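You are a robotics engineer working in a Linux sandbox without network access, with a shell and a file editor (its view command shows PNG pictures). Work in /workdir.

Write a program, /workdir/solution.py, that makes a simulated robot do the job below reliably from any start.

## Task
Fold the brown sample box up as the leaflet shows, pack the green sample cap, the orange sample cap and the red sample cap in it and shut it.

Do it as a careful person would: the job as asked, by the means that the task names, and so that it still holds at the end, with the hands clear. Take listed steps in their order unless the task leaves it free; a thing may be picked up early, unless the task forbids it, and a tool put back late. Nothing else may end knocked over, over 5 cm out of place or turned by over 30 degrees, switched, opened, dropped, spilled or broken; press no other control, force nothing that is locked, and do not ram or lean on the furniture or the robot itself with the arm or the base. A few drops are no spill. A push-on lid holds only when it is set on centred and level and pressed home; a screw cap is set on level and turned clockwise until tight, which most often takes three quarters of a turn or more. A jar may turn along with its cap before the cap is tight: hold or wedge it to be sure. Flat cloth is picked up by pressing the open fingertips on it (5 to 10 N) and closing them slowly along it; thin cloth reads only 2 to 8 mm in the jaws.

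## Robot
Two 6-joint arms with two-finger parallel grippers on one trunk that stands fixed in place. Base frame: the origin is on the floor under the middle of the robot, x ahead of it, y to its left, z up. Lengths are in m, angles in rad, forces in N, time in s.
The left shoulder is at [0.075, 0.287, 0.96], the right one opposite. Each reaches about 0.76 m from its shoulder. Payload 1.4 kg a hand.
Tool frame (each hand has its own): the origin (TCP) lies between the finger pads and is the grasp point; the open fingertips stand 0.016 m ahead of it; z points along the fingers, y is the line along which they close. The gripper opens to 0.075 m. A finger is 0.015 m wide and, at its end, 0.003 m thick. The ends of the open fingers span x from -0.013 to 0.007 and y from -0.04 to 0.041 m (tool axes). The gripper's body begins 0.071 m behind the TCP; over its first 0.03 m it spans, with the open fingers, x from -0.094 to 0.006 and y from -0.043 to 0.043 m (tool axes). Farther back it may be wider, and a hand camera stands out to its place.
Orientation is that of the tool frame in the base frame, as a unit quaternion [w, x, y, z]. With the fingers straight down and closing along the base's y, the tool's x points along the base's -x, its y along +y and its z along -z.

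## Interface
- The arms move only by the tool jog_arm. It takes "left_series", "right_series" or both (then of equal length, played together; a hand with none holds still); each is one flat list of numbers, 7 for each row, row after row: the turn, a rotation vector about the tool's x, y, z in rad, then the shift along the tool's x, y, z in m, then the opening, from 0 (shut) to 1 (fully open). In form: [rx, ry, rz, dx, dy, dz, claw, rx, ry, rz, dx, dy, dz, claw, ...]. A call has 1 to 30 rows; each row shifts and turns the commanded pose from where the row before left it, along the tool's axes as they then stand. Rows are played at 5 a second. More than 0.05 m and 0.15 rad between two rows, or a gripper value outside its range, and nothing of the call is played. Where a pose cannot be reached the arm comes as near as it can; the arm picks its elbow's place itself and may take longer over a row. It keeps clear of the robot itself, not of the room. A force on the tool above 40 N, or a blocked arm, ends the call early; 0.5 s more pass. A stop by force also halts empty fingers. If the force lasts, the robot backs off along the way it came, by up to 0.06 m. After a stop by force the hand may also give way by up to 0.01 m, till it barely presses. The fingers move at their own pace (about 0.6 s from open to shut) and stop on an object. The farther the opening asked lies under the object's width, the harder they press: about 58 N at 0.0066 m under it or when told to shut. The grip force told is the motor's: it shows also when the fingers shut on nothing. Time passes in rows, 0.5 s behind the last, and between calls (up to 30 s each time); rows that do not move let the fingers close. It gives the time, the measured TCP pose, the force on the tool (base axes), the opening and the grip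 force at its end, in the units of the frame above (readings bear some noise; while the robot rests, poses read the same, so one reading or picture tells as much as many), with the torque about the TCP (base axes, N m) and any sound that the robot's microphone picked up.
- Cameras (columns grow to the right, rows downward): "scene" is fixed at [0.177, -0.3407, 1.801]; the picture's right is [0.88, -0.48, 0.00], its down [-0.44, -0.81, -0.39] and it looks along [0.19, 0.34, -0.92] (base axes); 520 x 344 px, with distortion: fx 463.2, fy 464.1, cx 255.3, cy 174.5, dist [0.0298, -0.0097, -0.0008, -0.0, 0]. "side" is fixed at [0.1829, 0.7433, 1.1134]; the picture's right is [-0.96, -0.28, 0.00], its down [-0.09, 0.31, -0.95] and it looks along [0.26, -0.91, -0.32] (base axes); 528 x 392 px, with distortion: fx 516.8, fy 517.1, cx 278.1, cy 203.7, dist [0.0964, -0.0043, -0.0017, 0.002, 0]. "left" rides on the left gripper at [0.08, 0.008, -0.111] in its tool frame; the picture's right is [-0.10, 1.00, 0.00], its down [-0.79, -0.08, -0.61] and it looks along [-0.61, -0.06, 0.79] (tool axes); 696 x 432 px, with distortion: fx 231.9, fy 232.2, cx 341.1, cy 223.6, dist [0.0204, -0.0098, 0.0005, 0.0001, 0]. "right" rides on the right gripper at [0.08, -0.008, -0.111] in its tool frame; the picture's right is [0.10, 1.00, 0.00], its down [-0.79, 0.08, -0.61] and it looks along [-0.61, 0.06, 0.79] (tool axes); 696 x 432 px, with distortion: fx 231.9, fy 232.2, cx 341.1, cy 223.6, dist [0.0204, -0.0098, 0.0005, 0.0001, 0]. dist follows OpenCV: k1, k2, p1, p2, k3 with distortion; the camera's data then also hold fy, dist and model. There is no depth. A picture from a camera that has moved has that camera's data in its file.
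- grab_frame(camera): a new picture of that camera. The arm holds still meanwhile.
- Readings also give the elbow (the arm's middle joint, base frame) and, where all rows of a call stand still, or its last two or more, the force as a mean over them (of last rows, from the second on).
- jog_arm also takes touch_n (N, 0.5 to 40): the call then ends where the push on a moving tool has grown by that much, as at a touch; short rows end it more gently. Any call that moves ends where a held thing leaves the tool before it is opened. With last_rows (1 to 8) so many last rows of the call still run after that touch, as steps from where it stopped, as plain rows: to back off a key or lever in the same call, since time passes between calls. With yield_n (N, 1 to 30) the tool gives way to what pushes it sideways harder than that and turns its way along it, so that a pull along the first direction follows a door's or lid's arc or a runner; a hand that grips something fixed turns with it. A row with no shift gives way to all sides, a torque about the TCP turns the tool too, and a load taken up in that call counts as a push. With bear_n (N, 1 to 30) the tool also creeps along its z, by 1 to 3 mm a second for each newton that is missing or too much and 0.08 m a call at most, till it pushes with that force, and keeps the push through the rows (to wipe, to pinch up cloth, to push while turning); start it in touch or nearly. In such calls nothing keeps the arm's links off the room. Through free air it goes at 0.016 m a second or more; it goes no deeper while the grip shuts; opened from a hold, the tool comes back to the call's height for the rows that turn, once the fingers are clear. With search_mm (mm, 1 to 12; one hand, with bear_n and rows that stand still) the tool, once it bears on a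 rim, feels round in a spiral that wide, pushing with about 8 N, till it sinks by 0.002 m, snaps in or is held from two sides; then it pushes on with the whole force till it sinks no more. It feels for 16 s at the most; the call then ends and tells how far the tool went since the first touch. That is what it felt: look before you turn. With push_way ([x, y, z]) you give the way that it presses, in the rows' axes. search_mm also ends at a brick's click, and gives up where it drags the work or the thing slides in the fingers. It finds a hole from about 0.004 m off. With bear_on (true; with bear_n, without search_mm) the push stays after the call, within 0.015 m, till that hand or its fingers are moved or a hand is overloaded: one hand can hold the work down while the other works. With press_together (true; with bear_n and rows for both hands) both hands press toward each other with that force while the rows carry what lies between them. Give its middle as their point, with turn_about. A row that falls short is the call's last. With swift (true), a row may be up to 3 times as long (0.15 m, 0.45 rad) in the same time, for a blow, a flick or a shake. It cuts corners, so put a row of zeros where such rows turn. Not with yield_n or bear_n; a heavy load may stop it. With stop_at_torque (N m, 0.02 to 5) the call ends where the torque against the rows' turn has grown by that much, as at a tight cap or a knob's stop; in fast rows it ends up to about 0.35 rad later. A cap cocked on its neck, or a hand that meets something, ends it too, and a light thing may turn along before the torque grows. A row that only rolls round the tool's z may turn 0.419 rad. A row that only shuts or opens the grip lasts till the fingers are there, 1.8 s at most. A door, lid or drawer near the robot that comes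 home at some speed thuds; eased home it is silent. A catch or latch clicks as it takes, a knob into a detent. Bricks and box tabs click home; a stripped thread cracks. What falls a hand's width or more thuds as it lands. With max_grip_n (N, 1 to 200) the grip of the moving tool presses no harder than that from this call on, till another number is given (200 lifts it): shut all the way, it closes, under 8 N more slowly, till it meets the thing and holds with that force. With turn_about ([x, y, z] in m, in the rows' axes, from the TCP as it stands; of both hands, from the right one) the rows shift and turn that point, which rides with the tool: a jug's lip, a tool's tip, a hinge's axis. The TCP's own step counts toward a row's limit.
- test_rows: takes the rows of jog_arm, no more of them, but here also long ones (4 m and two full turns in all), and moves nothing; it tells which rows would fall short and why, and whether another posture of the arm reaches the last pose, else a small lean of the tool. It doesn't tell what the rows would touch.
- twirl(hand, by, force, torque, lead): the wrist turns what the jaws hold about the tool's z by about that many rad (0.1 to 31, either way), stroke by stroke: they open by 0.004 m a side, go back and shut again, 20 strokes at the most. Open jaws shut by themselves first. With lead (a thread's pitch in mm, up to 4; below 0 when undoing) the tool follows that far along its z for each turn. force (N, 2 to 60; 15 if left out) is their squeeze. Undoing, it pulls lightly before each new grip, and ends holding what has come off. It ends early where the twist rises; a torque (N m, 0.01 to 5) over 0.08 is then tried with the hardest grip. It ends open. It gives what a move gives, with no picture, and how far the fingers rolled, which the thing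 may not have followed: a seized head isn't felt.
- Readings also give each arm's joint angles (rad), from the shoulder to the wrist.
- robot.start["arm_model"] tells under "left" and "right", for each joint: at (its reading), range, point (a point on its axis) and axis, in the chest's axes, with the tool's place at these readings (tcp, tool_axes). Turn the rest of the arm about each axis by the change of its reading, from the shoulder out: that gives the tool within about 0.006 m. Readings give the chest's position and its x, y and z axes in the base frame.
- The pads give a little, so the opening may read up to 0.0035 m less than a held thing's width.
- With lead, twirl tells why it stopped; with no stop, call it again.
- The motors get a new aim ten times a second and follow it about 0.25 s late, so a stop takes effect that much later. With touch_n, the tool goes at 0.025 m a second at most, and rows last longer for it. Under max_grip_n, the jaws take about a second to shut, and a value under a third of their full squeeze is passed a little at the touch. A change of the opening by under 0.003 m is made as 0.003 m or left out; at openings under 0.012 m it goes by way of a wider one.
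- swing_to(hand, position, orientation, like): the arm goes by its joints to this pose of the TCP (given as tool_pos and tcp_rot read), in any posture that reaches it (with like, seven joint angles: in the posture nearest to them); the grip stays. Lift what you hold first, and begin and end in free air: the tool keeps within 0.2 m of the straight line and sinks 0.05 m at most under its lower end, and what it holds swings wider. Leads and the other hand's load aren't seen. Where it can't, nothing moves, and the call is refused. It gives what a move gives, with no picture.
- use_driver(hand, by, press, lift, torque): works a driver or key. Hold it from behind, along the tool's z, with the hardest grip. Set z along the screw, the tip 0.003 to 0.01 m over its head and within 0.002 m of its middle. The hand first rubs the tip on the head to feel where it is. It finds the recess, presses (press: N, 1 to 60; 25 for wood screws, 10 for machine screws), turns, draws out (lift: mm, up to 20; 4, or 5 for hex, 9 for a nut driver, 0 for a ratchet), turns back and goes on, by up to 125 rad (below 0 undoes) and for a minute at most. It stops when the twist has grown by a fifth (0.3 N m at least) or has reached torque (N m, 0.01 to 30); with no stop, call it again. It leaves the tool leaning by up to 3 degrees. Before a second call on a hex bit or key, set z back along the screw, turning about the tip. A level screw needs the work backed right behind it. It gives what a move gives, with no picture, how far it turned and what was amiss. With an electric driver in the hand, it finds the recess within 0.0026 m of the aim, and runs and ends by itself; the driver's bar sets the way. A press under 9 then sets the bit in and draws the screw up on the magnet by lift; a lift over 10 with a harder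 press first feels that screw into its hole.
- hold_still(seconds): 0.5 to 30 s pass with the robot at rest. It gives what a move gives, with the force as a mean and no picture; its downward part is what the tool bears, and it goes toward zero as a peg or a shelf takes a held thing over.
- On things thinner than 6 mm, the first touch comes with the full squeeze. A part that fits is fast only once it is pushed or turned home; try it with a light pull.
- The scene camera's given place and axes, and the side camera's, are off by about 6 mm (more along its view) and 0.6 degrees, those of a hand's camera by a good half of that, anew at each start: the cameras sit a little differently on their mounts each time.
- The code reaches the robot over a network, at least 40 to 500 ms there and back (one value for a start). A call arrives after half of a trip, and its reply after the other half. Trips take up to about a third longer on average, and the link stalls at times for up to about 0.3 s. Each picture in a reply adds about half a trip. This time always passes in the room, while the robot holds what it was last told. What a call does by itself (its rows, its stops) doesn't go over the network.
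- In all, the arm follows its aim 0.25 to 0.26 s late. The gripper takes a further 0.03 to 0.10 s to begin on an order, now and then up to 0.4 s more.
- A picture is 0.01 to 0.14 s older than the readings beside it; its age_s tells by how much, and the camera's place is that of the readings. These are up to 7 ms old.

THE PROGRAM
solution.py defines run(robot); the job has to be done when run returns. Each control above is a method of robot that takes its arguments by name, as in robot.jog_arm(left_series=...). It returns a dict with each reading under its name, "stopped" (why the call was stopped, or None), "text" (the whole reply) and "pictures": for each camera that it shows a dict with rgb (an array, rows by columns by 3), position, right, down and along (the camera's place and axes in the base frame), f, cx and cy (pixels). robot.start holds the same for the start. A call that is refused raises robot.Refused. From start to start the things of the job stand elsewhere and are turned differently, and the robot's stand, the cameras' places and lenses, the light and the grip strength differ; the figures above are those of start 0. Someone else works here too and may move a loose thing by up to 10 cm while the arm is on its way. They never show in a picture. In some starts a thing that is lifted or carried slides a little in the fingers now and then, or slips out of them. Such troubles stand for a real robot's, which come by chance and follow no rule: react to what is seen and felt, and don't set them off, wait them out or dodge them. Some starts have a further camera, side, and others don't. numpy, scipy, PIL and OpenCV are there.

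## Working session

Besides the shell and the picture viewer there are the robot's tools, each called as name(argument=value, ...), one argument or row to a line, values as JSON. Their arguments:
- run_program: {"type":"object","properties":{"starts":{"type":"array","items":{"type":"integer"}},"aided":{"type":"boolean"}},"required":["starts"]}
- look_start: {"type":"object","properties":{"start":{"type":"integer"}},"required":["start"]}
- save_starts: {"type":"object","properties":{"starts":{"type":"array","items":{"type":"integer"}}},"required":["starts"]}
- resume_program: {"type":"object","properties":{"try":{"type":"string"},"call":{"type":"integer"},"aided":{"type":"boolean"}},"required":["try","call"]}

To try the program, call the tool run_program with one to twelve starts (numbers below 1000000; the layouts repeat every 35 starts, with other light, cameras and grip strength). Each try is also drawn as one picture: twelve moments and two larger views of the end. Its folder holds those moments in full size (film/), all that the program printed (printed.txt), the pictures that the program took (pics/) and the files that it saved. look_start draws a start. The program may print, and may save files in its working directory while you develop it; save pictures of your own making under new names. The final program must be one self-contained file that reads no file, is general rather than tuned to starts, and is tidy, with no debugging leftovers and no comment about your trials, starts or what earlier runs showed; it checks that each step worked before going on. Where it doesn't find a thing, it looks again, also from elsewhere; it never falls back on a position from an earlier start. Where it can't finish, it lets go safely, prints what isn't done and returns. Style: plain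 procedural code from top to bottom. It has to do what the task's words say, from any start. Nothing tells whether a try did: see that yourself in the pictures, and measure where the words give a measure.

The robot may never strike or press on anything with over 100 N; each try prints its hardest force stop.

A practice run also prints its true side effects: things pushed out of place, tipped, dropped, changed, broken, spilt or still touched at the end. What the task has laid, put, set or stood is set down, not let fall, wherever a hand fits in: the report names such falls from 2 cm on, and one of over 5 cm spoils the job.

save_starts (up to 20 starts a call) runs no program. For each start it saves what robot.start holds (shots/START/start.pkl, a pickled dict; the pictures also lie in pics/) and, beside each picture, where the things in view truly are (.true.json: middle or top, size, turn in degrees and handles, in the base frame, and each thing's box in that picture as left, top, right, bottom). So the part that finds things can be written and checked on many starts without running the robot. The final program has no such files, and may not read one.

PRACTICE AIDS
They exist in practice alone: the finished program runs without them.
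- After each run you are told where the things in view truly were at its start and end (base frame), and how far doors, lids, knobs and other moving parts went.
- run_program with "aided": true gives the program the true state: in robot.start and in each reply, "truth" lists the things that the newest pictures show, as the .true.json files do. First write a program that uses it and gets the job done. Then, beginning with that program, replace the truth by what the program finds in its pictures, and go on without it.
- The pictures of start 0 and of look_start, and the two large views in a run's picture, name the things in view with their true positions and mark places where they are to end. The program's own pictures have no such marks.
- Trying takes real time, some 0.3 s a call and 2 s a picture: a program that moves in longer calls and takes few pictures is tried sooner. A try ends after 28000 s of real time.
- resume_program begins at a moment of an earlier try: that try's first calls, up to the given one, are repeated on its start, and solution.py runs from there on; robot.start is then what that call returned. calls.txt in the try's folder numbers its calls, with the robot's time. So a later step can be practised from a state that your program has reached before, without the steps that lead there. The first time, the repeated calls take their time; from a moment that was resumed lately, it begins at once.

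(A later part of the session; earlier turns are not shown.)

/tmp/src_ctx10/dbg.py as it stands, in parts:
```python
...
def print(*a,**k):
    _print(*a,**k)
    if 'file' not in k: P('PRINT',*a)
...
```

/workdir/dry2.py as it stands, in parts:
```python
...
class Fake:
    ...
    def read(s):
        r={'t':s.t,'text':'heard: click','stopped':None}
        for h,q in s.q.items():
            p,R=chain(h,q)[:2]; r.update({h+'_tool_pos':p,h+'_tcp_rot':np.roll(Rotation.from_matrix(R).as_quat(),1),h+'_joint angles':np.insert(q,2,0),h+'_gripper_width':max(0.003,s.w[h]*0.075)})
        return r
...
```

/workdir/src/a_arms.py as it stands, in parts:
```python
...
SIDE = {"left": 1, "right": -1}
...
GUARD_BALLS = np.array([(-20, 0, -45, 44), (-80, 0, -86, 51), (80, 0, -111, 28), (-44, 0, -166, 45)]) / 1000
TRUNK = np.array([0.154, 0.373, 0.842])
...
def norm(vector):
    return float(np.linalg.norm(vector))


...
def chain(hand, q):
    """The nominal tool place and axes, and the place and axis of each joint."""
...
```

resume_program(
  try="061_start12",
  call=703,
  aided=true,
)

```text
start 12: the program ran to its end; ended at 1711 s after 38 calls; force stops 0; side effects: none; picture: runs/064_start12/film.png
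truly, at the start (base frame, m): brown sample box middle [0.417, 0.109, 0.741], turned -107.0 degrees; sample cap middle [0.418, 0.438, 0.753], turned -21.0 degrees; brown sample box inside top [0.419, 0.109, 0.743], turned -107.0 degrees; sample cap middle [0.362, -0.093, 0.753], turned 27.0 degrees; sample cap middle [0.46, -0.112, 0.753], turned -33.0 degrees; brown sample box right side middle [0.381, -0.007, 0.741], turned to 0.0 degrees (shut 90.0, open 0.0); brown sample box right front ear middle [0.296, 0.019, 0.741], turned to 0.0 degrees (shut 90.0, open 0.0); brown sample box right back ear middle [0.464, -0.033, 0.741], turned to 0.0 degrees (shut 90.0, open 0.0); brown sample box left front ear middle [0.369, 0.252, 0.741], turned to 0.0 degrees (shut 90.0, open 0.0); brown sample box inner wall middle [0.289, 0.149, 0.741], turned to 0.0 degrees (shut 90.0, open 0.0); brown sample box wall top middle [0.311, 0.143, 0.741], turned to -0.0 degrees (shut 90.0, open 0.0); brown sample box front wall middle [0.334, 0.135, 0.741], turned to -0.0 degrees (shut 90.0, open 0.0); brown sample box left side middle [0.453, 0.226, 0.741], turned to 0.0 degrees (shut 90.0, open 0.0); brown sample box right lid wing middle [0.548, -0.049, 0.741], turned to 0.0 degrees (shut 90.0, open 0.0); brown sample box back wall middle [0.5, 0.084, 0.741], turned to -0.0 degrees (shut 90.0, open 0.0); brown sample box left back ear middle [0.536, 0.2, 0.741], turned to 0.0 degrees (shut 90.0, open 0.0)
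truly, at the end (base frame, m): brown sample box middle [0.354, -0.01, 0.741], turned 7.0 degrees; sample cap middle [0.343, 0.013, 0.756], turned 62.0 degrees; brown sample box inside top [0.353, -0.008, 0.743], turned 7.0 degrees; sample cap middle [0.405, -0.018, 0.756], turned 33.0 degrees; sample cap middle [0.29, -0.031, 0.756], turned 31.0 degrees; brown sample box left front ear middle [0.286, -0.082, 0.762], turned to 89.5 degrees (shut 90.0, open 0.0); brown sample box wall top middle [0.362, -0.073, 0.783], turned to 89.3 degrees (shut 90.0, open 0.0); brown sample box front wall middle [0.362, -0.076, 0.762], turned to 89.3 degrees (shut 90.0, open 0.0); brown sample box inner wall middle [0.361, -0.069, 0.763], turned to 89.7 degrees (shut 90.0, open 0.0); brown sample box lid flap middle [0.361, -0.065, 0.76], turned to 83.5 degrees (shut 90.0, open 0.0); brown sample box left side middle [0.253, -0.023, 0.762], turned to 89.8 degrees (shut 90.0, open 0.0); brown sample box left lid wing middle [0.256, -0.017, 0.764], turned to 88.9 degrees (shut 90.0, open 0.0); brown sample box lid middle [0.353, -0.003, 0.779], turned to 95.9 degrees (shut 90.0, open 0.0); brown sample box back wall middle [0.345, 0.057, 0.762], turned to 87.1 degrees (shut 90.0, open 0.0); brown sample box left back ear middle [0.268, 0.043, 0.762], turned to 89.3 degrees (shut 90.0, open 0.0); brown sample box right back ear middle [0.423, 0.063, 0.762], turned to 89.3 degrees (shut 90.0, open 0.0)
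truly, parts that move: brown sample box right side turns from 90 (shut) to 0 (open) degrees: 0 at the start, 0 to 89.8 on the way, 89.8 at the end; brown sample box right front ear turns from 90 (shut) to 0 (open) degrees: 0 at the start, 0 to 0 on the way, 0 at the end; brown sample box right back ear turns from 90 (shut) to 0 (open) degrees: 0 at the start, 0 to 90.1 on the way, 89.3 at the end; brown sample box left front ear turns from 90 (shut) to 0 (open) degrees: 0 at the start, 0 to 90.1 on the way, 89.5 at the end; brown sample box inner wall turns from 90 (shut) to 0 (open) degrees: 0 at the start, 0 to 89.8 on the way, 89.7 at the end; brown sample box wall top turns from 90 (shut) to 0 (open) degrees: -0 at the start, -0 to 89.4 on the way, 89.3 at the end; brown sample box front wall turns from 90 (shut) to 0 (open) degrees: -0 at the start, -0 to 90.6 on the way, 89.3 at the end; brown sample box left side turns from 90 (shut) to 0 (open) degrees: 0 at the start, 0 to 89.9 on the way, 89.8 at the end
```

```bash
cd /workdir; cat runs/064*/out.txt | cut -c1-220 | sed 's/RS90 LFE90 RFE90 LBE9. RBE9. //; s/WT89 IW90//' | tail -32
```

```text
push_lid_upright:3 t1628 l[68 -2 110] e[2 -2 2] w0 F[2 3 1] RS90 LFE90 RFE90 LBE86 RBE89 FW91  BW88 lid5 LF57 RW89 box[1 -2 0.3]
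lower_lid:5      t1630 l[65 -4 114] e[-0 -4 5] w72 F[0 -0 2] RS90 LFE90 RFE90 LBE89 RBE89 FW91  BW89 lid6 LF57 RW89 box[1 -2 0.1]
lower_lid:6      t1631 l[52 -1 109] e[2 -1 3] w72 F[4 3 2] FW91  BW91 lid14 LF57 RW89 box[1 -2 0.1]
lower_lid:6      t1633 l[37 0 103] e[2 0 2] w72 F[5 3 2] FW91  BW91 lid27 LF57 RW89 box[1 -2 0.1]
lower_lid:6      t1634 l[22 0 93] e[0 0 1] w72 F[5 5 2] FW91  BW91 lid43 LF57 RW89 box[1 -2 0.1]
lower_lid:6      t1636 l[13 -1 83] e[1 -1 3] w72 F[4 3 3] FW91  BW91 lid54 LF57 RW89 box[1 -2 0.1]
lower_lid:11     t1638 l[70 -1 35] e[1 -1 3] w72 F[7 4 4] FW91  BW91 lid58 LF57 RW89 box[1 -2 0.1]
lower_lid:11     t1640 l[70 -1 34] e[0 -1 3] w72 F[8 3 5] FW91  BW91 lid59 LF57 RW89 box[1 -2 0.1]
tuck_flap:2      t1643 r[-112 -13 133] e[-2 -13 8] w0 F[-1 -0 -2]  BW91 lid57 LF57 RW89 box[-9 -3 -0.7]
tuck_flap:3      t1646 r[-63 -3 106] e[0 -3 5] w38 F[3 -4 -0]  BW91 lid57 LF57 RW89 box[-10 -3 -0.6]
tuck_flap:4      t1647 r[-64 -2 101] e[-1 -2 -0] w38 F[1 -3 2]  BW91 lid59 RW89 box[-10 -3 -0.7]
tuck_flap:6      t1650 l[64 -3 33] e[-3 -3 1] w72 F[7 4 1] r[-59 1 64] e[-6 1 -4] w38 F[-5 -0 5] RS90 LFE90 RFE90 LBE89 RBE89  BW85 lid78 LF95 RW89 box[-8 -1 -1.2]
tuck_flap:10     t1652 l[64 -3 33] e[-3 -3 2] w72 F[7 4 1] r[-59 2 59] e[-6 2 -4] w38 F[-5 -1 4] RS90 LFE90 RFE90 LBE89 RBE89  BW85 lid80 LF95 RW89 box[-7 -0 -2.1]
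tuck_flap:10     t1654 l[64 -2 33] e[-2 -2 2] w72 F[7 3 1] r[-58 3 59] e[-6 3 -5] w38 F[-5 1 3] RS90 LFE90 RFE90 LBE89 RBE89  BW85 lid80 LF96 RW89 box[-7 -0 -2.1]
tuck_flap:11     t1656 r[-58 4 43] e[-4 4 -3] w38 F[-5 -1 3] RS90 LFE90 RFE90 LBE89 RBE89  BW86 lid86 LF98 RW89 box[-7 0 -2.5]
tuck_flap:10     t1658 l[65 -2 33] e[-1 -2 2] w72 F[8 3 2] r[-51 3 64] e[0 3 1] w38 F[-8 1 -1] RS90 LFE90 RFE90 LBE89 RBE89  BW85 lid78 LF114 RW89 box[-6 -0 -1.6]
tuck_flap:10     t1660 l[66 -2 33] e[-1 -2 2] w72 F[7 2 1] r[-51 3 65] e[0 3 2] w38 F[-8 2 -1] RS90 LFE90 RFE90 LBE89 RBE89  BW85 lid78 LF114 RW89 box[-6 -0 -1.6]
tuck_flap:11     t1662 r[-54 2 41] e[-1 2 -5] w38 F[-5 -0 3] RS90 LFE90 RFE90 LBE89 RBE89  BW86 lid88 LF112 RW89 box[-5 -0 -2.1]
close_lid:4      t1665 l[64 -6 34] e[-4 -6 2] w72 F[0 -2 1] r[-61 4 41] e[2 4 -4] w38 F[1 -1 14] RS90 LFE90 RFE90 LBE89 RBE90  BW87 lid96 LF84 RW89 box[-8 2 -2.1]
draw_back:2      t1676 l[123 -10 60] e[-5 -10 9] w72 F[-2 -2 -2] RS90 LFE90 RFE90 LBE89 RBE89  BW87 lid96 LF83 RW89 box[-8 2 -2.1]
lift_off:1       t1678 r[-58 -12 127] e[5 -12 7] w38 F[-0 0 -1] RS90 LFE90 RFE90 LBE89 RBE89  BW87 lid96 LF84 RW89 box[-8 2 -2.1]
rise:5           t1680 l[125 -6 176] e[-3 -6 7] w72 F[-1 -0 -2] RS90 LFE90 RFE90 LBE89 RBE89  BW87 lid96 LF84 RW89 box[-8 2 -2.0]
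rise:5           t1681 r[-61 -7 175] e[2 -7 5] w38 F[0 -0 -2] RS90 LFE90 RFE90 LBE89 RBE89  BW87 lid96 LF84 RW89 box[-8 2 -2.0]
survey:12        t1684 l[187 23 204] e[2 0 5] w0 F[1 0 -2] r[-111 69 202] e[0 1 2] w0 F[2 -3 1] RS90 LFE90 RFE90 LBE89 RBE89  BW87 lid96 LF84 RW89 box[-8 2 -2.1]
  measure v121 hits543 share0.94 1.3s LS90 RS93(90) LFE85(90) RFE86(90) LBE76(89) RBE71(89) FW89 WT96(89) IW92 BW88 lid102(96) LF59(84) LW90 RW91
SURVEY 0.350 -0.013 96.6 LS90 RS93(90) LFE85(90) RFE86(90) LBE76(89) RBE71(89) FW89 WT96(89) IW92 BW88 lid102(96) LF59(84) LW90 RW91 box[-0 -0 0.2]
## state 737 t1684 real192 survey
survey:12        t1710 l[187 23 130] e[3 -6 -0] w0 F[1 -1 1] r[-113 68 124] e[0 4 -6] w0 F[1 0 1] RS90 LFE90 RFE90 LBE89 RBE89  lid96 LF84 RW89 box[-0 -0 0.2]
  measure v123 hits551 share0.94 1.3s LS90 RS93(90) LFE85(90) RFE86(90) LBE75(89) RBE71(89) FW90 WT97(89) IW92(90) BW87 lid92(96) LF59(84) LW90 RW91
SURVEY 0.349 -0.012 96.4 LS90 RS93(90) LFE85(90) RFE86(90) LBE75(89) RBE71(89) FW90 WT97(89) IW92(90) BW87 lid92(96) LF59(84) LW90 RW91 box[-1 -1 0.4]
## state 741 t1710 real228 survey
## state 741 t1710 real228 end
```

View /workdir/runs/064_start12/film.png

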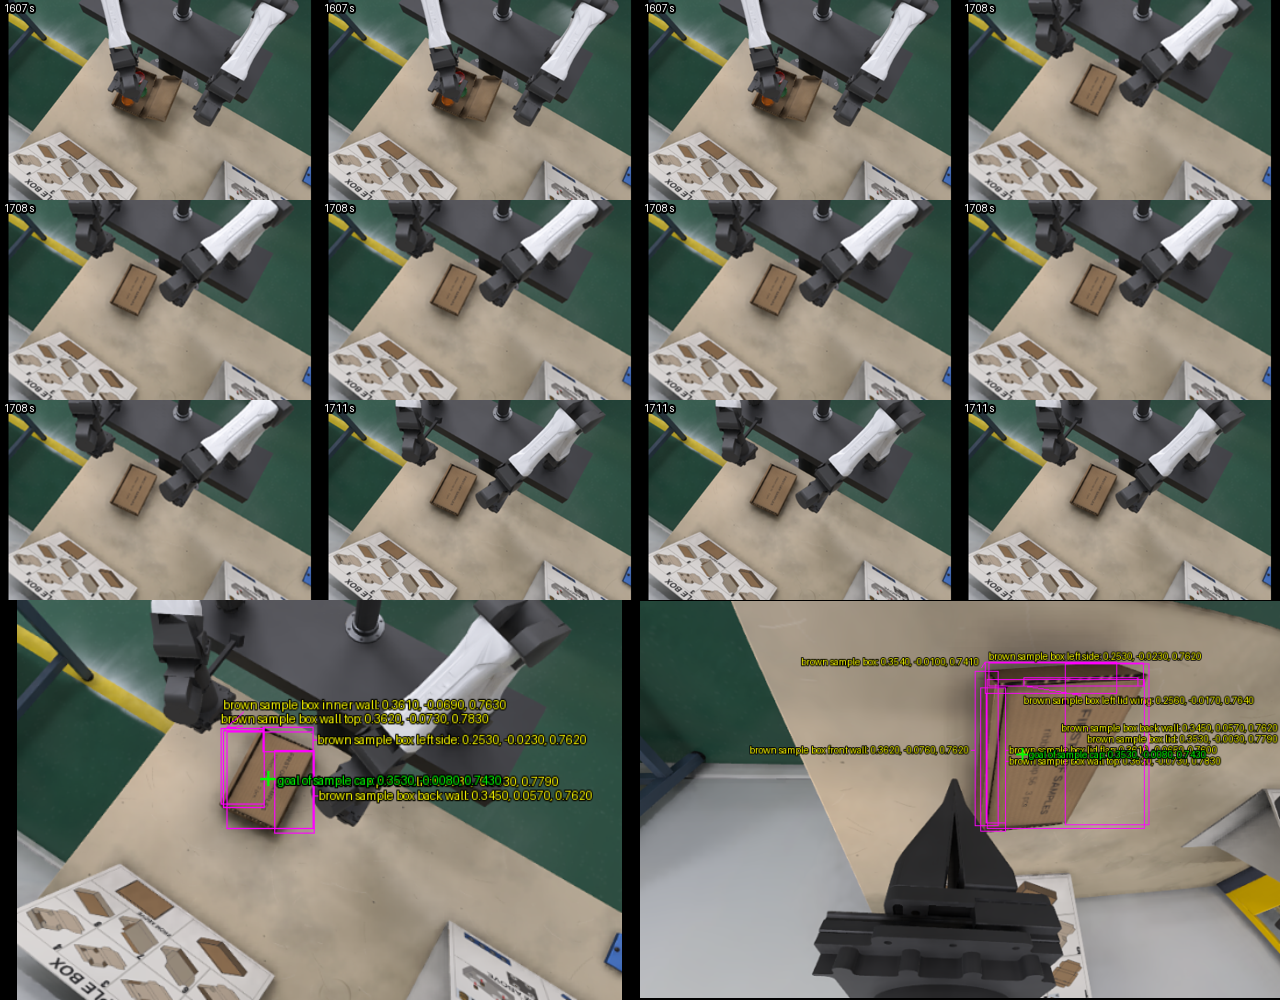

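```bash
cd /workdir; cat ld.py; python3 - <<'E'
import pickle,numpy as np,collections
D=pickle.load(open('probe.pkl','rb')); print(len(D)); print(collections.Counter((d[0],d[2]) for d in D))
for d in [d for d in D if d[2]=='body'][:3]: print(d[7])
print([d for d in D if d[2]=='ok'][0][7])
E
```

```text
import glob,sys,pickle,os
src=''.join(open(f).read() for f in sorted(glob.glob('/workdir/src/[a-z]_*.py')))
exec(src); np.set_printoptions(precision=4, suppress=True, linewidth=250)
def mkview(d): return classify(SimpleNamespace(**d))
def overlay(v,box,pose=None,k=2):
    im=cv2.resize(v.rgb[:,:,::-1],None,fx=k,fy=k,interpolation=cv2.INTER_CUBIC).copy(); pose=pose or v.pose
    m=match_edges(v,box,pose,3)
    for s in solids(box):
        px=project(v,s,pose); n=len(px)//2
        cv2.polylines(im,[np.int32((px[:n]+.5)*k*8-4)],True,(255,0,0),1,cv2.LINE_AA,shift=3)
    for p in m.pixels: cv2.circle(im,tuple(np.int32((p+.5)*k*8-4)),8,(0,0,255),-1,shift=3)
    return im
1560
Counter({('_start1', 'ok'): 223, ('_start3', 'ok'): 220, ('_start4', 'ok'): 219, ('_start9', 'ok'): 219, ('_start8', 'ok'): 215, ('_start2', 'ok'): 212, ('_start2', 'body'): 48, ('_start8', 'body'): 45, ('_start4', 'body'): 41, ('_start9', 'body'): 41, ('_start3', 'body'): 40, ('_start1', 'body'): 37})
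left hand would fall short: row 2 (row 2: the arm would meet the robot's body; short by 0.079 m and 0.0 rad; no clear posture reaches the last pose from here; it does with the tool turned by [-0.297, 0.401, -0.157] rad about the base axes)
left hand would fall short: row 2 (row 2: the arm would meet the robot's body; short by 0.009 m and 0.0 rad; no clear posture reaches the last pose from here; it does with the tool turned by [-0.175, 0.192, 0.0] rad about the base axes)
left hand would fall short: row 2 (row 2: the arm would meet the robot's body; short by 0.01 m and 0.0 rad; no clear posture reaches the last pose from here; it does with the tool turned by [-0.035, 0.262, 0.052] rad about the base axes)
every row is in reach
```

```bash
cd /workdir; cat > kfit.py <<'E'
exec(open('ld.py').read())
D=pickle.load(open('probe.pkl','rb'))
u=np.array([0.1,0,0.04]); u/=norm(u)
OK=[];BD=[];sh=[]
for st,h,k,m,p,R,q,t in D:
    if k=='ok': OK.append((h,p,R,q))
    else:
        r=re.findall(r'row (\d): the arm would meet the robot.s body; short by ([\d.]+)',t)
        if len(r)==1 and r[0][0]=='2': d=float(r[0][1]); sh.append(d); BD.append((h,p+d*u,R,d,st))
        else: print('other',t[:200],p)
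print(len(OK),len(BD)); print(sorted(sh))
def marg(p,R,B=GUARD_BALLS,T=TRUNK):
    o=np.maximum(np.abs(p+B[:,:3]@R.T)-T,0); m=np.linalg.norm(o,axis=1)-B[:,3]; return m.min(),m.argmin()
rows=[]
for h,p,R,d,st in BD:
    m,i=marg(p,R); yaw=np.degrees(np.arctan2(-R[1,0],-R[0,0])); rows.append((m*1e3,i,h[0],*(p*1e3),yaw,np.degrees(np.arcsin(R[2,0])),np.degrees(np.arcsin(R[2,1])),d*1e3))
rows.sort(key=lambda r:-r[0])
for r in rows[:45]: print(' '.join(f'{x:5.0f}' if not isinstance(x,str) else x for x in r))
print(np.percentile([r[0] for r in rows],[0,10,25,50,75,90,100]))
print(np.percentile([marg(p,R)[0]*1e3 for h,p,R,q in OK],[0,0.5,1,2,5,10]))
E
python3 kfit.py
```

```text
1308 252
[0.003, 0.003, 0.003, 0.003, 0.003, 0.003, 0.003, 0.004, 0.004, 0.004, 0.004, 0.005, 0.005, 0.005, 0.005, 0.005, 0.005, 0.005, 0.005, 0.006, 0.006, 0.006, 0.006, 0.006, 0.006, 0.006, 0.006, 0.006, 0.006, 0.007, 0.007, 0.007, 0.007, 0.007, 0.007, 0.007, 0.007, 0.007, 0.007, 0.008, 0.008, 0.008, 0.008, 0.008, 0.009, 0.009, 0.009, 0.009, 0.009, 0.009, 0.009, 0.009, 0.009, 0.009, 0.009, 0.009, 0.009, 0.009, 0.009, 0.009, 0.009, 0.009, 0.01, 0.01, 0.01, 0.01, 0.01, 0.01, 0.011, 0.011, 0.012, 0.012, 0.012, 0.012, 0.012, 0.012, 0.012, 0.012, 0.013, 0.013, 0.013, 0.014, 0.014, 0.014, 0.014, 0.015, 0.015, 0.015, 0.015, 0.015, 0.015, 0.016, 0.016, 0.016, 0.016, 0.016, 0.016, 0.016, 0.017, 0.017, 0.017, 0.017, 0.017, 0.017, 0.017, 0.018, 0.018, 0.018, 0.018, 0.018, 0.018, 0.019, 0.02, 0.02, 0.02, 0.02, 0.021, 0.021, 0.021, 0.021, 0.021, 0.021, 0.021, 0.022, 0.022, 0.023, 0.024, 0.024, 0.024, 0.024, 0.024, 0.024, 0.024, 0.024, 0.024, 0.025, 0.025, 0.025, 0.026, 0.026, 0.026, 0.026, 0.026, 0.027, 0.027, 0.028, 0.028, 0.028, 0.028, 0.028, 0.028, 0.028, 0.028, 0.029, 0.029, 0.03, 0.03, 0.03, 0.031, 0.031, 0.031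, 0.031, 0.032, 0.033, 0.033, 0.034, 0.034, 0.034, 0.034, 0.035, 0.035, 0.035, 0.036, 0.036, 0.036, 0.037, 0.037, 0.037, 0.037, 0.038, 0.038, 0.038, 0.039, 0.039, 0.039, 0.039, 0.04, 0.04, 0.04, 0.04, 0.04, 0.04, 0.04, 0.041, 0.042, 0.043, 0.043, 0.043, 0.043, 0.043, 0.043, 0.044, 0.045, 0.045, 0.045, 0.045, 0.046, 0.046, 0.047, 0.047, 0.047, 0.048, 0.048, 0.048, 0.048, 0.048, 0.049, 0.049, 0.05, 0.052, 0.052, 0.052, 0.052, 0.054, 0.055, 0.055, 0.055, 0.056, 0.056, 0.056, 0.058, 0.058, 0.058, 0.059, 0.061, 0.063, 0.064, 0.065, 0.067, 0.068, 0.07, 0.07, 0.071, 0.072, 0.076, 0.076, 0.078, 0.079, 0.083, 0.084, 0.088, 0.101]
   90     0 l   255   314   871    -5   -13     7    78
   88     2 l   241   359   885    25   -20    16    47
   88     2 l   256   266   884     3   -21     6    72
   87     2 r   258  -350   879   -23   -18    11    45
   84     0 l   240   401   880    31   -20     0     4
   83     0 r   235  -205   883    27   -16     9    40
   82     0 l   229   194   892   -39   -19     3    55
   80     2 r   255  -333   894   -23   -29   -10    50
   78     2 r   236  -373   884   -43   -26    -5    55
   78     0 l   217   412   891    58   -27     2    48
   77     2 l   226   401   884    42   -25    14    52
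   77     0 r   216  -198   889    28   -12    13    40
   74     0 r   216  -254   882     6     1    11    30
   72     0 r   229  -406   885   -69   -22    19    55
   71     0 l   238   237   865    14   -11   -16    40
   70     0 r   234  -315   861   -18    -3     9    63
   69     2 r   258  -367   869   -39   -23    11    70
   66     0 r   213  -229   877    -9     1    14    35
   63     0 r   222  -161   876    14   -27    14    21
   63     2 l   238   396   868    34   -23   -17     6
   63     2 l   252   355   850    29   -17    -7    59
   62     0 r   239  -296   843    21    -2   -18    40
   62     0 r   205  -269   879   -16   -10    -7    28
   59     0 l   220   249   855    -7    -0    -1    46
   59     2 r   256  -308   845   -16   -17     1    21
   59     2 l   259   315   862    -6   -25     1    79
   58     0 r   200  -390   882     2   -15   -16     7
   58     0 r   226  -370   859   -40   -22   -10    56
   58     0 l   208   296   878   -30    13    19    32
   56     2 l   245   250   842   -15   -15    12    64
   55     0 l   224   380   862    58    -9   -12    12
   55     2 l   245   291   857   -27   -23    11    56
   53     0 l   187   374   882    37     8   -15     9
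   52     0 l   198   185   870   -11    -1   -18    25
   51     0 l   210   228   858   -15    -2     5    37
   51     0 r   215  -272   846   -19     7    10    37
   49     0 l   208   358   889   -99    11    16    35
   49     0 l   219   337   828     0     5    16    17
   49     2 l   237   227   847   -39   -22     6    45
   47     0 l   217   317   837    -2    -2    -9    12
   45     0 r   182  -441   830   -60   -15     6    12
   45     0 l   221   241   841   -25    -3    15    45
   45     2 l   235   280   820    -4   -10    -6    52
   44     0 r   227  -239   832    34   -14    -4    54
   42     0 l   191   439   792   -34   -20   -12    23
[-10.3334   0.1002   3.0176   9.8036  29.3899  58.5896  89.9376]
[-7.9658 -1.935  -0.9238  2.5563  8.9853 15.8545]
```

```bash
cd /workdir; cat >> kfit.py <<'E'
print('----')
rows=[]
for st,h,k,m,p,R,q,t in D:
    if k=='body':
        m,i=marg(p,R); yaw=np.degrees(np.arctan2(-R[1,0],-R[0,0])); cam=p+R@GUARD_BALLS[2,:3]; wr=p+R@GUARD_BALLS[3,:3]; O=chain(h,q)[2]
        rows.append((m*1e3,i,h[0],st[-1],*(p*1e3),'|',yaw,np.degrees(np.arcsin(R[2,0])),np.degrees(np.arcsin(R[2,1])),'cam',*(cam*1e3),'wr',*(wr*1e3),'j4',*(O[3]*1e3),'q',*np.degrees(q[:4])))
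rows.sort(key=lambda r:-r[0])
for r in rows[:40]: print(' '.join(f'{x:4.0f}' if not isinstance(x,str) else x for x in r))
print(np.percentile([r[0] for r in rows],[0,10,25,50,75,90,100]))
E
python3 kfit.py | sed -n '/----/,$p'
```

```text
----
  81    0 l 4  236  401  878 |   31  -20    0 cam  140  342  956 wr  224  393 1049 j4  203  381 1119 q  -29  -21  145   36
  60    2 l 1  232  396  866 |   34  -23  -17 cam  117  361  930 wr  184  428 1027 j4  167  411 1097 q  -46  -21  150   31
  55    0 r 2  209 -333  876 |  -23  -29  -10 cam  105 -264  932 wr  185 -286 1039 j4  159 -289 1109 q    6  -39  156   43
  53    0 r 3  193 -390  880 |    2  -15  -16 cam   88 -362  962 wr  195 -342 1044 j4  171 -335 1115 q  -17  -34  152   42
  51    2 r 9  236 -308  838 |  -16  -17    1 cam  132 -279  921 wr  230 -310 1009 j4  209 -308 1081 q   -3  -19  154   29
  49    0 r 1  217 -350  862 |  -23  -18   11 cam  107 -328  941 wr  196 -378 1030 j4  177 -367 1101 q  -30  -27  153   38
  48    0 r 9  197 -205  869 |   27  -16    9 cam  109 -269  951 wr  206 -231 1038 j4  188 -240 1109 q   25  -26  150   40
  47    0 r 2  188 -254  871 |    6    1   11 cam  112 -283  981 wr  236 -281 1034 j4  237 -281 1108 q    6  -15  144   52
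  46    0 l 9  198  359  868 |   25  -20   16 cam  111  283  941 wr  207  310 1032 j4  192  309 1104 q   -4  -28  152   43
  46    0 l 4  179  374  879 |   37    8  -15 cam  109  359  996 wr  204  449 1031 j4  213  459 1104 q  -46   -5  137   58
  45    0 l 1  172  412  873 |   58  -27    2 cam  112  306  934 wr  159  377 1040 j4  134  358 1108 q  -38  -41  157   39
  45    0 r 8  203 -161  869 |   14  -27   14 cam   94 -220  927 wr  181 -214 1031 j4  150 -236 1094 q   36  -34  157   26
  44    0 l 3  213  380  858 |   58   -9  -12 cam  143  310  952 wr  193  412 1026 j4  180  402 1098 q  -40  -20  149   38
  44    0 r 1  179 -198  874 |   28  -12   13 cam  102 -269  962 wr  204 -228 1041 j4  190 -235 1114 q   27  -25  149   44
  41    0 r 4  171 -441  825 |  -60  -15    6 cam  108 -355  912 wr  155 -451  996 j4  145 -435 1068 q  -58  -14  154   26
  39    0 r 4  179 -269  869 |  -16  -10   -7 cam   88 -229  963 wr  198 -253 1039 j4  193 -255 1113 q   19  -27  150   53
  39    0 l 8  178  194  872 |  -39  -19    3 cam   87  259  951 wr  163  195 1043 j4  147  212 1113 q   46  -32  152   41
  37    0 r 4  178 -406  864 |  -69  -22   19 cam  100 -315  931 wr  116 -412 1025 j4  103 -386 1093 q  -63  -39  159   36
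  37    0 r 2  170 -404  860 |   40   -7   20 cam  124 -492  955 wr  226 -432 1021 j4  244 -446 1091 q  -38    0  135   63
  35    0 l 1  178  401  865 |   42  -25   14 cam  110  300  927 wr  187  350 1028 j4  165  341 1099 q  -21  -33  156   39
  35    0 r 4  180 -229  864 |   -9    1   14 cam  100 -243  974 wr  222 -275 1024 j4  218 -276 1098 q    9  -19  149   47
  35    0 l 3  206  317  833 |   -2   -2   -9 cam  122  338  939 wr  244  342  998 j4  244  342 1073 q  -13   -8  148   40
  33    0 r 2  185 -373  863 |  -43  -26   -5 cam  103 -284  928 wr  170 -340 1031 j4  144 -330 1100 q  -20  -42  159   41
  33    0 l 4  201  237  850 |   14  -11  -16 cam   97  244  939 wr  202  286 1015 j4  182  288 1086 q    6  -29  157   36
  32    0 l 9  170  439  783 |  -34  -20  -12 cam   92  523  858 wr  180  478  950 j4  190  493 1023 q  -56   12  143   39
  32    0 l 3  203  337  822 |    0    5   16 cam  133  306  936 wr  262  292  977 j4  269  292 1051 q    2    1  146   39
  31    0 l 2  175  185  860 |  -11   -1  -18 cam  101  236  964 wr  225  229 1019 j4  220  231 1093 q   23  -15  147   42
  30    2 l 2  225  287  825 |  -15  -20    9 cam  112  297  900 wr  204  263  994 j4  179  269 1063 q   15  -24  161   23
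  30    0 l 1  179  437  846 |  -42  -22   17 cam   72  487  914 wr  131  409 1008 j4  120  392 1080 q  -57  -32  160   36
  30    0 l 3  189  266  857 |    3  -21    6 cam   75  248  931 wr  172  246 1026 j4  154  254 1098 q   26  -36  157   44
  30    0 l 4  178  296  866 |  -30   13   19 cam  112  291  986 wr  218  209 1008 j4  232  200 1081 q   30   -7  144   55
  29    0 l 1  176  358  876 |  -99   11   16 cam  154  421  995 wr  117  294 1024 j4   95  296 1095 q    6  -64  163   63
  27    0 l 8  170  417  823 |   26    3   -4 cam  100  391  937 wr  212  450  986 j4  215  453 1060 q  -45    1  143   40
  26    2 l 9  208  407  778 |   11  -17  -19 cam   96  425  854 wr  194  463  940 j4  195  464 1014 q  -51   10  148   22
  24    2 r 1  182 -461  769 |  -90  -21  -11 cam  206 -348  842 wr  217 -445  936 j4  212 -440 1010 q  -43   10  150   15
  22    0 r 8  201 -296  828 |   21   -2  -18 cam  111 -294  930 wr  219 -234  987 j4  217 -235 1061 q   23  -10  153   36
  19    2 l 3  245  369  765 |  -14  -26  -11 cam  135  420  828 wr  223  411  930 j4  215  405 1003 q  -34    9  155    8
  19    0 l 4  196  432  783 |  -33  -27   10 cam   82  478  844 wr  149  422  948 j4  138  407 1020 q  -54   -9  165    9
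  18    0 r 8  173 -410  832 |  -80  -11   20 cam  117 -319  919 wr  119 -432  994 j4  111 -414 1065 q  -66  -24  160   28
  17    0 l 3  188  423  795 |  -41  -28   -0 cam   96  505  856 wr  158  450  963 j4  162  455 1037 q  -57   -1  153   33
[-50.0418 -24.4491 -14.585   -4.088    7.6163  32.1502  80.6434]
```

View /workdir/start0/pics/000_side.png

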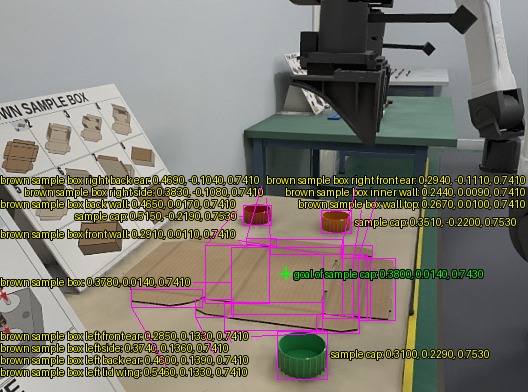

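```bash
cd /workdir; cat > kfit2.py <<'E'
exec(open('ld.py').read())
from scipy.optimize import minimize
D=pickle.load(open('probe.pkl','rb'))
Pp=np.array([d[4] for d in D]); R=np.array([d[5] for d in D]); y=np.array([1 if d[2]=='ok' else -1 for d in D]); S=np.array([SIDE[d[1]] for d in D])
def marg(x):
    B=x[:16].reshape(4,4).copy(); T=x[16:19]; rs,top=x[19],x[20]
    C=Pp[:,None]*1e3+np.einsum('nij,kj->nki',R,B[:,:3]*[1,0,1])
    m1=np.linalg.norm(np.maximum(np.abs(C)-T,0),axis=2)-B[:,3]
    d=np.hypot(C[...,0]-60,np.abs(C[...,1])-300); m2=np.hypot(d,np.maximum(C[...,2]-top,0))-rs-B[:,3]
    return np.minimum(m1,m2).min(1),m1,m2
x0=np.r_[GUARD_BALLS.ravel()*1e3,TRUNK*1e3,60,1000.]
sd=np.r_[[10.]*16,10,40,15,20,40]
def cost(x): m=marg(x)[0]; return np.logaddexp(0,-y*m/2).sum()+0.5*(((x-x0)/sd)**2).sum()
r=minimize(cost,x0,method='BFGS'); x=r.x; print(r.fun,cost(x0)); print(np.round(x[:16].reshape(4,4)),np.round(x[16:]))
m,m1,m2=marg(x); print('body',np.round(np.sort(m[y<0])[::-1][:25])); print('ok',np.round(np.sort(m[y>0])[:25]))
for i in np.argsort(-m*(y<0))[:10]:
    yaw=np.degrees(np.arctan2(-R[i,1,0],-R[i,0,0])); print(round(m[i]),D[i][1],D[i][0],np.round(Pp[i]*1e3),round(yaw),np.round(m1[i]),np.round(m2[i]),np.round(np.degrees(D[i][6])))
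E
python3 kfit2.py
```

```text
154.66990789312447 320.8120983098679
[[ -15.    0.  -47.   49.]
 [ -69.    0.  -87.   61.]
 [  85.    0. -124.   33.]
 [ -44.    0. -166.   45.]] [ 144.  414.  850.   40. 1008.]
body [22. 17. 10. 10.  9.  6.  6.  6.  5.  5.  5.  5.  4.  3.  3.  3.  3.  3.  2.  2.  2.  2.  1.  1.  1.]
ok [-10.  -9.  -7.  -7.  -7.  -6.  -6.  -4.  -4.  -4.  -4.  -3.  -3.  -3.  -3.  -3.  -2.  -2.  -2.  -1.  -1.  -1.  -0.  -0.  -0.]
22 right _start2 [ 170. -404.  860.] 40 [ 22.  74. 112. 145.] [ 81.  95. 137. 128.] [-38.   0. 135.  63.  80. -81.]
17 right _start1 [ 182. -461.  769.] -90 [17. 40. 31. 72.] [118. 140.  81. 129.] [-43.  10. 150.  15. 114.  49.]
10 left _start4 [236. 401. 878.] 31 [ 71. 121.  84. 170.] [113. 138.  10. 109.] [-29. -21. 145.  36.  91.   1.]
10 left _start8 [239. 225. 800.] 69 [38. 51. 10. 90.] [101.  86. 157. 100.] [ 35.  -2. 152.  32. 118. 103.]
9 right _start3 [ 216. -134.  784.] -50 [17. 31.  9. 63.] [124. 101. 154.  91.] [ 41.  -3. 161.   4.  97.  89.]
6 right _start4 [ 187. -344.  780.] -82 [ 6. 11. 46. 78.] [ 63.  92.  73. 106.] [-28.   9. 150.  32.  94.  53.]
6 left _start9 [188. 194. 772.] 78 [ 6. 11. 34. 71.] [ 77.  60. 156.  90.] [ 20.   7. 155.  26.  86.  98.]
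6 right _start8 [ 203. -161.  869.] 14 [ 36.  91.  53. 139.] [ 97. 108.   6.  65.] [ 36. -34. 157.  26.  85.  19.]
5 right _start3 [ 195. -326.  807.] 49 [ 5. 27. 56. 74.] [50. 77.  8. 73.] [ 24.  -4. 159.  27. 111. -27.]
5 right _start3 [190.  75. 783.] -48 [ 5. 30. 26. 75.] [187. 229. 111. 224.] [ 65.  33. 110.  33.  90. 113.]
```

```bash
cd /workdir; ./sv.sh 061_start1 061_start12 061_start17 | cut -c1-1500
```

```text
== 061_start1

0 t0 step finding the things
36 t67 step the sides cap:green cap:orange cap:red | drag: 339,-55,104@78 | drag: 378,-14,173@88 | drag: 407,32,189 ERR[1.0, -7.0, -0.5]@98 | pinch:LS2 ERR[0.0, -7.0, -0.5]@110 | pinch:LS12 ERR[1.0, -8.0, -0.1]@120 | pinch:LS27 ERR[1.0, -8.0, -0.5]@132 | fold:LS90 LFE-16 LBE-15 ERR[0.0, -9.0, -0.3]@146 | carry: 411,-36,166 ERR[1.0, -7.0, -0.2]@157 | pinch:RS4 ERR[1.0, -5.0, -0.6]@169 | pinch:RS20 ERR[0.0, -6.0, -0.5]@181 | fold:RS90 RFE-14 RBE-15 ERR[1.0, -5.0, -0.4]@195
195 t371 step the ears | fold_ear:LFE88 ERR[1.0, -6.0, -0.2]@214 | fold_ear:LBE75(85) ERR[2.0, -6.0, -0.3]@232 | carry: 412,33,194 ERR[1.0, -9.0, -0.2]@243 | fold_ear:RFE88 ERR[1.0, -8.0, -0.3]@262 | fold_ear:RBE87 ERR[3.0, -8.0, -0.2]@281
281 t571 step the front wall | carry: 340,0,98@292 | pinch:@304 | pinch:@315 | pinch:@327 | pinch:@337 | pinch:@347 | pinch:WT3@357 | pinch:RBE88(85)@367 | pinch:@377 | pinch:WT8@389 | pinch:WT12@400 <raise the front wall: couldn't lift the top> | -:@403 | pinch:LFE88(85)@415 | pinch:@427 | pinch:@437 | pinch:@449 | raise_front:LFE88 FW46 WT24(18)@468 <!! 915.4 ['stopped in row 2 (right hand): the held thing left the tool; the commanded pose is now the measured one']> <!! 917.9 ['stopped in row 2 (right hand): the held thing left the tool; the commanded pose is now the measured one']> <!! 926.3 ['heard: click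, click']> | roll_front:FW89 WT89 IW92@499
499 t945 step the wings and the flap <!! 954.9 ["right hand out of reach, approached as far as the arm can: row 3 (row 3: the arm would meet the robot's body; short by > <bring the box into place: a move was cut short (None)> | -:@508 <!! 967.8 ["right hand out of reach, approached as far as the arm can: row 2 (row 2: the arm would meet the robot's body; short by > <bring the box into place: a move was cut short (None)> | -:@515 | carry: 413,-40,130 ERR[5.0, -3.0, -0.4]@526 | carry: 456,-73,150 ERR[3.0, -7.0, -0.4]@537 | pinch:RW3 ERR[3.0, -6.0, -0.8]@549 | pinch:RW28 ERR[3.0, -6.0, -0.6]@561 | fold:RW92 ERR[3.0, -6.0, -0.6]@575 | carry: 454,14,187 ERR[3.0, -9.0, -0.2]@586 | carry: 462,68,210 ERR[1.0, -10.0, -0.3]@597 | pinch: ERR[-0.0, -12.0, -0.1]@609 | pinch:LW6 ERR[-1.0, -11.0, -0.0]@621 | pinch: ERR[-0.0, -12.0, 0.0]@633 | pinch:LW30 ERR[-0.0, -12.0, -0.1]@645 | fold:LW92 ERR[-1.0, -12.0, -0.1]@659 | carry: 344,3,98@670 | pinch:@682 | pinch:@694 | pinch:@706 | pinch:@717 | pinch:LF4@729 | pinch:RS92(90) LF30@741 <!! 1403.7 ['the left forearm leant on something, up to 8 N']> | fold:RFE87(90) LF59@755
755 t1425 step the back wall cap:green <!! 1432.4 ["left hand out of reach, approached as far as the arm can: row 2 (row 2: the arm would meet the robot's body; short by > <green cap: a move was cut short (None)> <!! 1443.3 ["left hand out of reach, approached as far as the arm can: row 1 (row 1: the arm would meet the robot's body; short by > <green cap: a move was cut short (None)> <!! 1454.6 ["left hand out of reach, approached as far as the arm can: row 1 (row 1: the arm would meet the robot's body; short by > <green cap: a move was cut short (None)> <!! 1465.9 ["left hand out of reach, approached as far as the arm can: row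 1 (row 1: the arm would meet the robot's body; short by > <green cap: a move was cut short (None)> <!! 1477.3 ["left hand out of reach, approached as far as the arm can: row 1 (row 1: the arm would meet the robot's body; short by > <green cap: a move was cut short (None)> <!! 1488.7 ["left hand out of reach, approached as far as the arm can: row 1 (row 1: the arm would meet the robot's body; short by > <green cap: a move was cut short (None)> <Stopped: couldn't move the green cap. Not done: the back wall, packing the caps, shutting the lid.>
807 t1499 end
== 061_start12

0 t0 step finding the things
36 t79 step the sides cap:orange cap:red | drag: 292,41,341@68 | drag: 332,69,277@78 | drag: 387,48,206@88 | drag: 410,34,192@98 | pinch:LS13@109 | pinch:LS31@119 | fold:LS90 LFE-15 LBE-14@133 | carry: 410,-36,166@144 | pinch:RS13@154 | pinch:RS29@166 | fold:RS90 RFE-14 RBE-15@180
180 t395 step the ears | fold_ear:LFE87@199 | fold_ear:LBE75(85)@218 | carry: 411,32,194@229 | fold_ear:RFE87@248 | fold_ear:RBE61(86)@266 | fold_ear:@285 | fold_ear:RBE70(84)@304
304 t719 step the front wall cap:red | carry: 382,59,98@326 | pinch:@338 | pinch:WT13@348 | pinch:WT19@359 | raise_front:LS90(88) FW47 WT25(21)@378 <!! 909.0 ['stopped in row 2 (right hand): the held thing left the tool; the commanded pose is now the measured one']> <!! 921.2 ['heard: click, click']> | roll_front:LS90 LFE87(90) FW88 WT96(89) IW92@409
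409 t943 step the wings and the flap | carry: 427,-18,129@420 | carry: 459,-74,150@431 | pinch:RW3@443 | pinch:RFE87(90) RW21@453 | fold:RW90@467 | carry: 459,14,186@478 | carry: 462,71,210@489 | pinch:LW11@501 | pinch:LW36@512 | fold:LW90@526 | carry: 347,4,99@537 | pinch:LF8@549 | pinch:LF32@561 | fold:LF59@575
575 t1315 step the back wall cap:green | carry_cap:RS92(90)@591 | lift_lid:BW20@613 | raise_lid:BW44@631
631 t1450 step packing the caps cap:red | carry_cap:@647 cap:green | carry_cap:@663 cap:orange | carry_cap:@678 cap:red | carry_cap:@701
703 t1606 step shutting the lid | close_lid:IW92(90) BW53 lid51 LF56(42)@736 | close_lid:BW55(52) RW91(87)@769 | close_lid:@802 | close_lid:BW51 lid54@834 | close_lid:@867 <Stopped: couldn't shut the lid. Not done: shutting the lid.>
867 t1953 end
== 061_start17

0 t0 step finding the things
36 t71 step the sides cap:green cap:orange cap:red | drag: 289,-10,351@79 | drag: 335,33,280@89 | drag: 384,4,209@99 | drag: 410,43,194@109 | pinch:@121 | pinch:LS21@133 | fold:LS91 LFE-17 LBE-16@147 | carry: 407,-29,166@158 | pinch:RS3@170 | pinch:RS8@182 | pinch:RS26@192 | fold:RS88 RFE-13 RBE-15@206
206 t411 step the ears | fold_ear:LFE89@225 | fold_ear:LBE66(86)@244 | fold_ear:LBE87@262 | carry: 409,33,194@273 | fold_ear:RFE88@292 | fold_ear:RBE60(85)@311 | fold_ear:RBE79(86)@329
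329 t716 step the front wall | carry: 385,-28,99@340 | pinch:@352 | pinch:WT6@364 | pinch:RFE88(86) WT14@374 | pinch:@385 | pinch:@397 | raise_front:RFE88 FW49 WT21(18)@416 <!! 909.8 ['stopped in row 2 (right hand): the held thing left the tool; the commanded pose is now the measured one']> <!! 914.0 ['stopped in row 5 (right hand): the held thing left the tool; the commanded pose is now the measured one']> <!! 937.1 ['heard: click, click']> | roll_front:FW87 WT89(93) IW92(86)@449
449 t945 step the wings and the flap | carry: 431,-48,130@460 | carry: 462,-70,150@471 | pinch:@483 | pinch:RW5@494 | pinch:RW25@504 | fold:RW90@518 | carry: 463,19,186@529 | carry: 460,71,210@540 | pinch:LW10@552 <!! 1160.1 ['stopped in row 3 (right hand): the force on the tool passed its limit at 40 N (the readings are from after the stop); > <lift the left wing: a move was cut short (stopped in row 3 (right hand): the force on the tool passed its limit at 40 N (the> | pinch:@563 | pinch:LW34@574 | fold:LW90@588 | carry: 347,-33,98@599 | pinch:@610 | pinch:LF5@622 | pinch:LF15@632 | pinch:LF34@644 | fold:LF57@658
658 t1364 step the back wall cap:green | carry_cap:RFE87(90)@673 | lift_lid:RS92(90) BW19@695 | raise_lid:RS92 BW44 lid3@712
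712 t1487 step packing the caps cap:orange | carry_cap:RS92(90)@728 cap:green | carry_cap:@744 cap:red | carry_cap:@760
762 t1592 step shutting the lid | close_lid:BW51 lid52@795 | close_lid:BW55 LF56(44) RW91(88)@828 | close_lid:@864 | close_lid:@896 | close_lid:@930 <Stopped: couldn't shut the lid. Not done: shutting the lid.>
930 t1922 end
```

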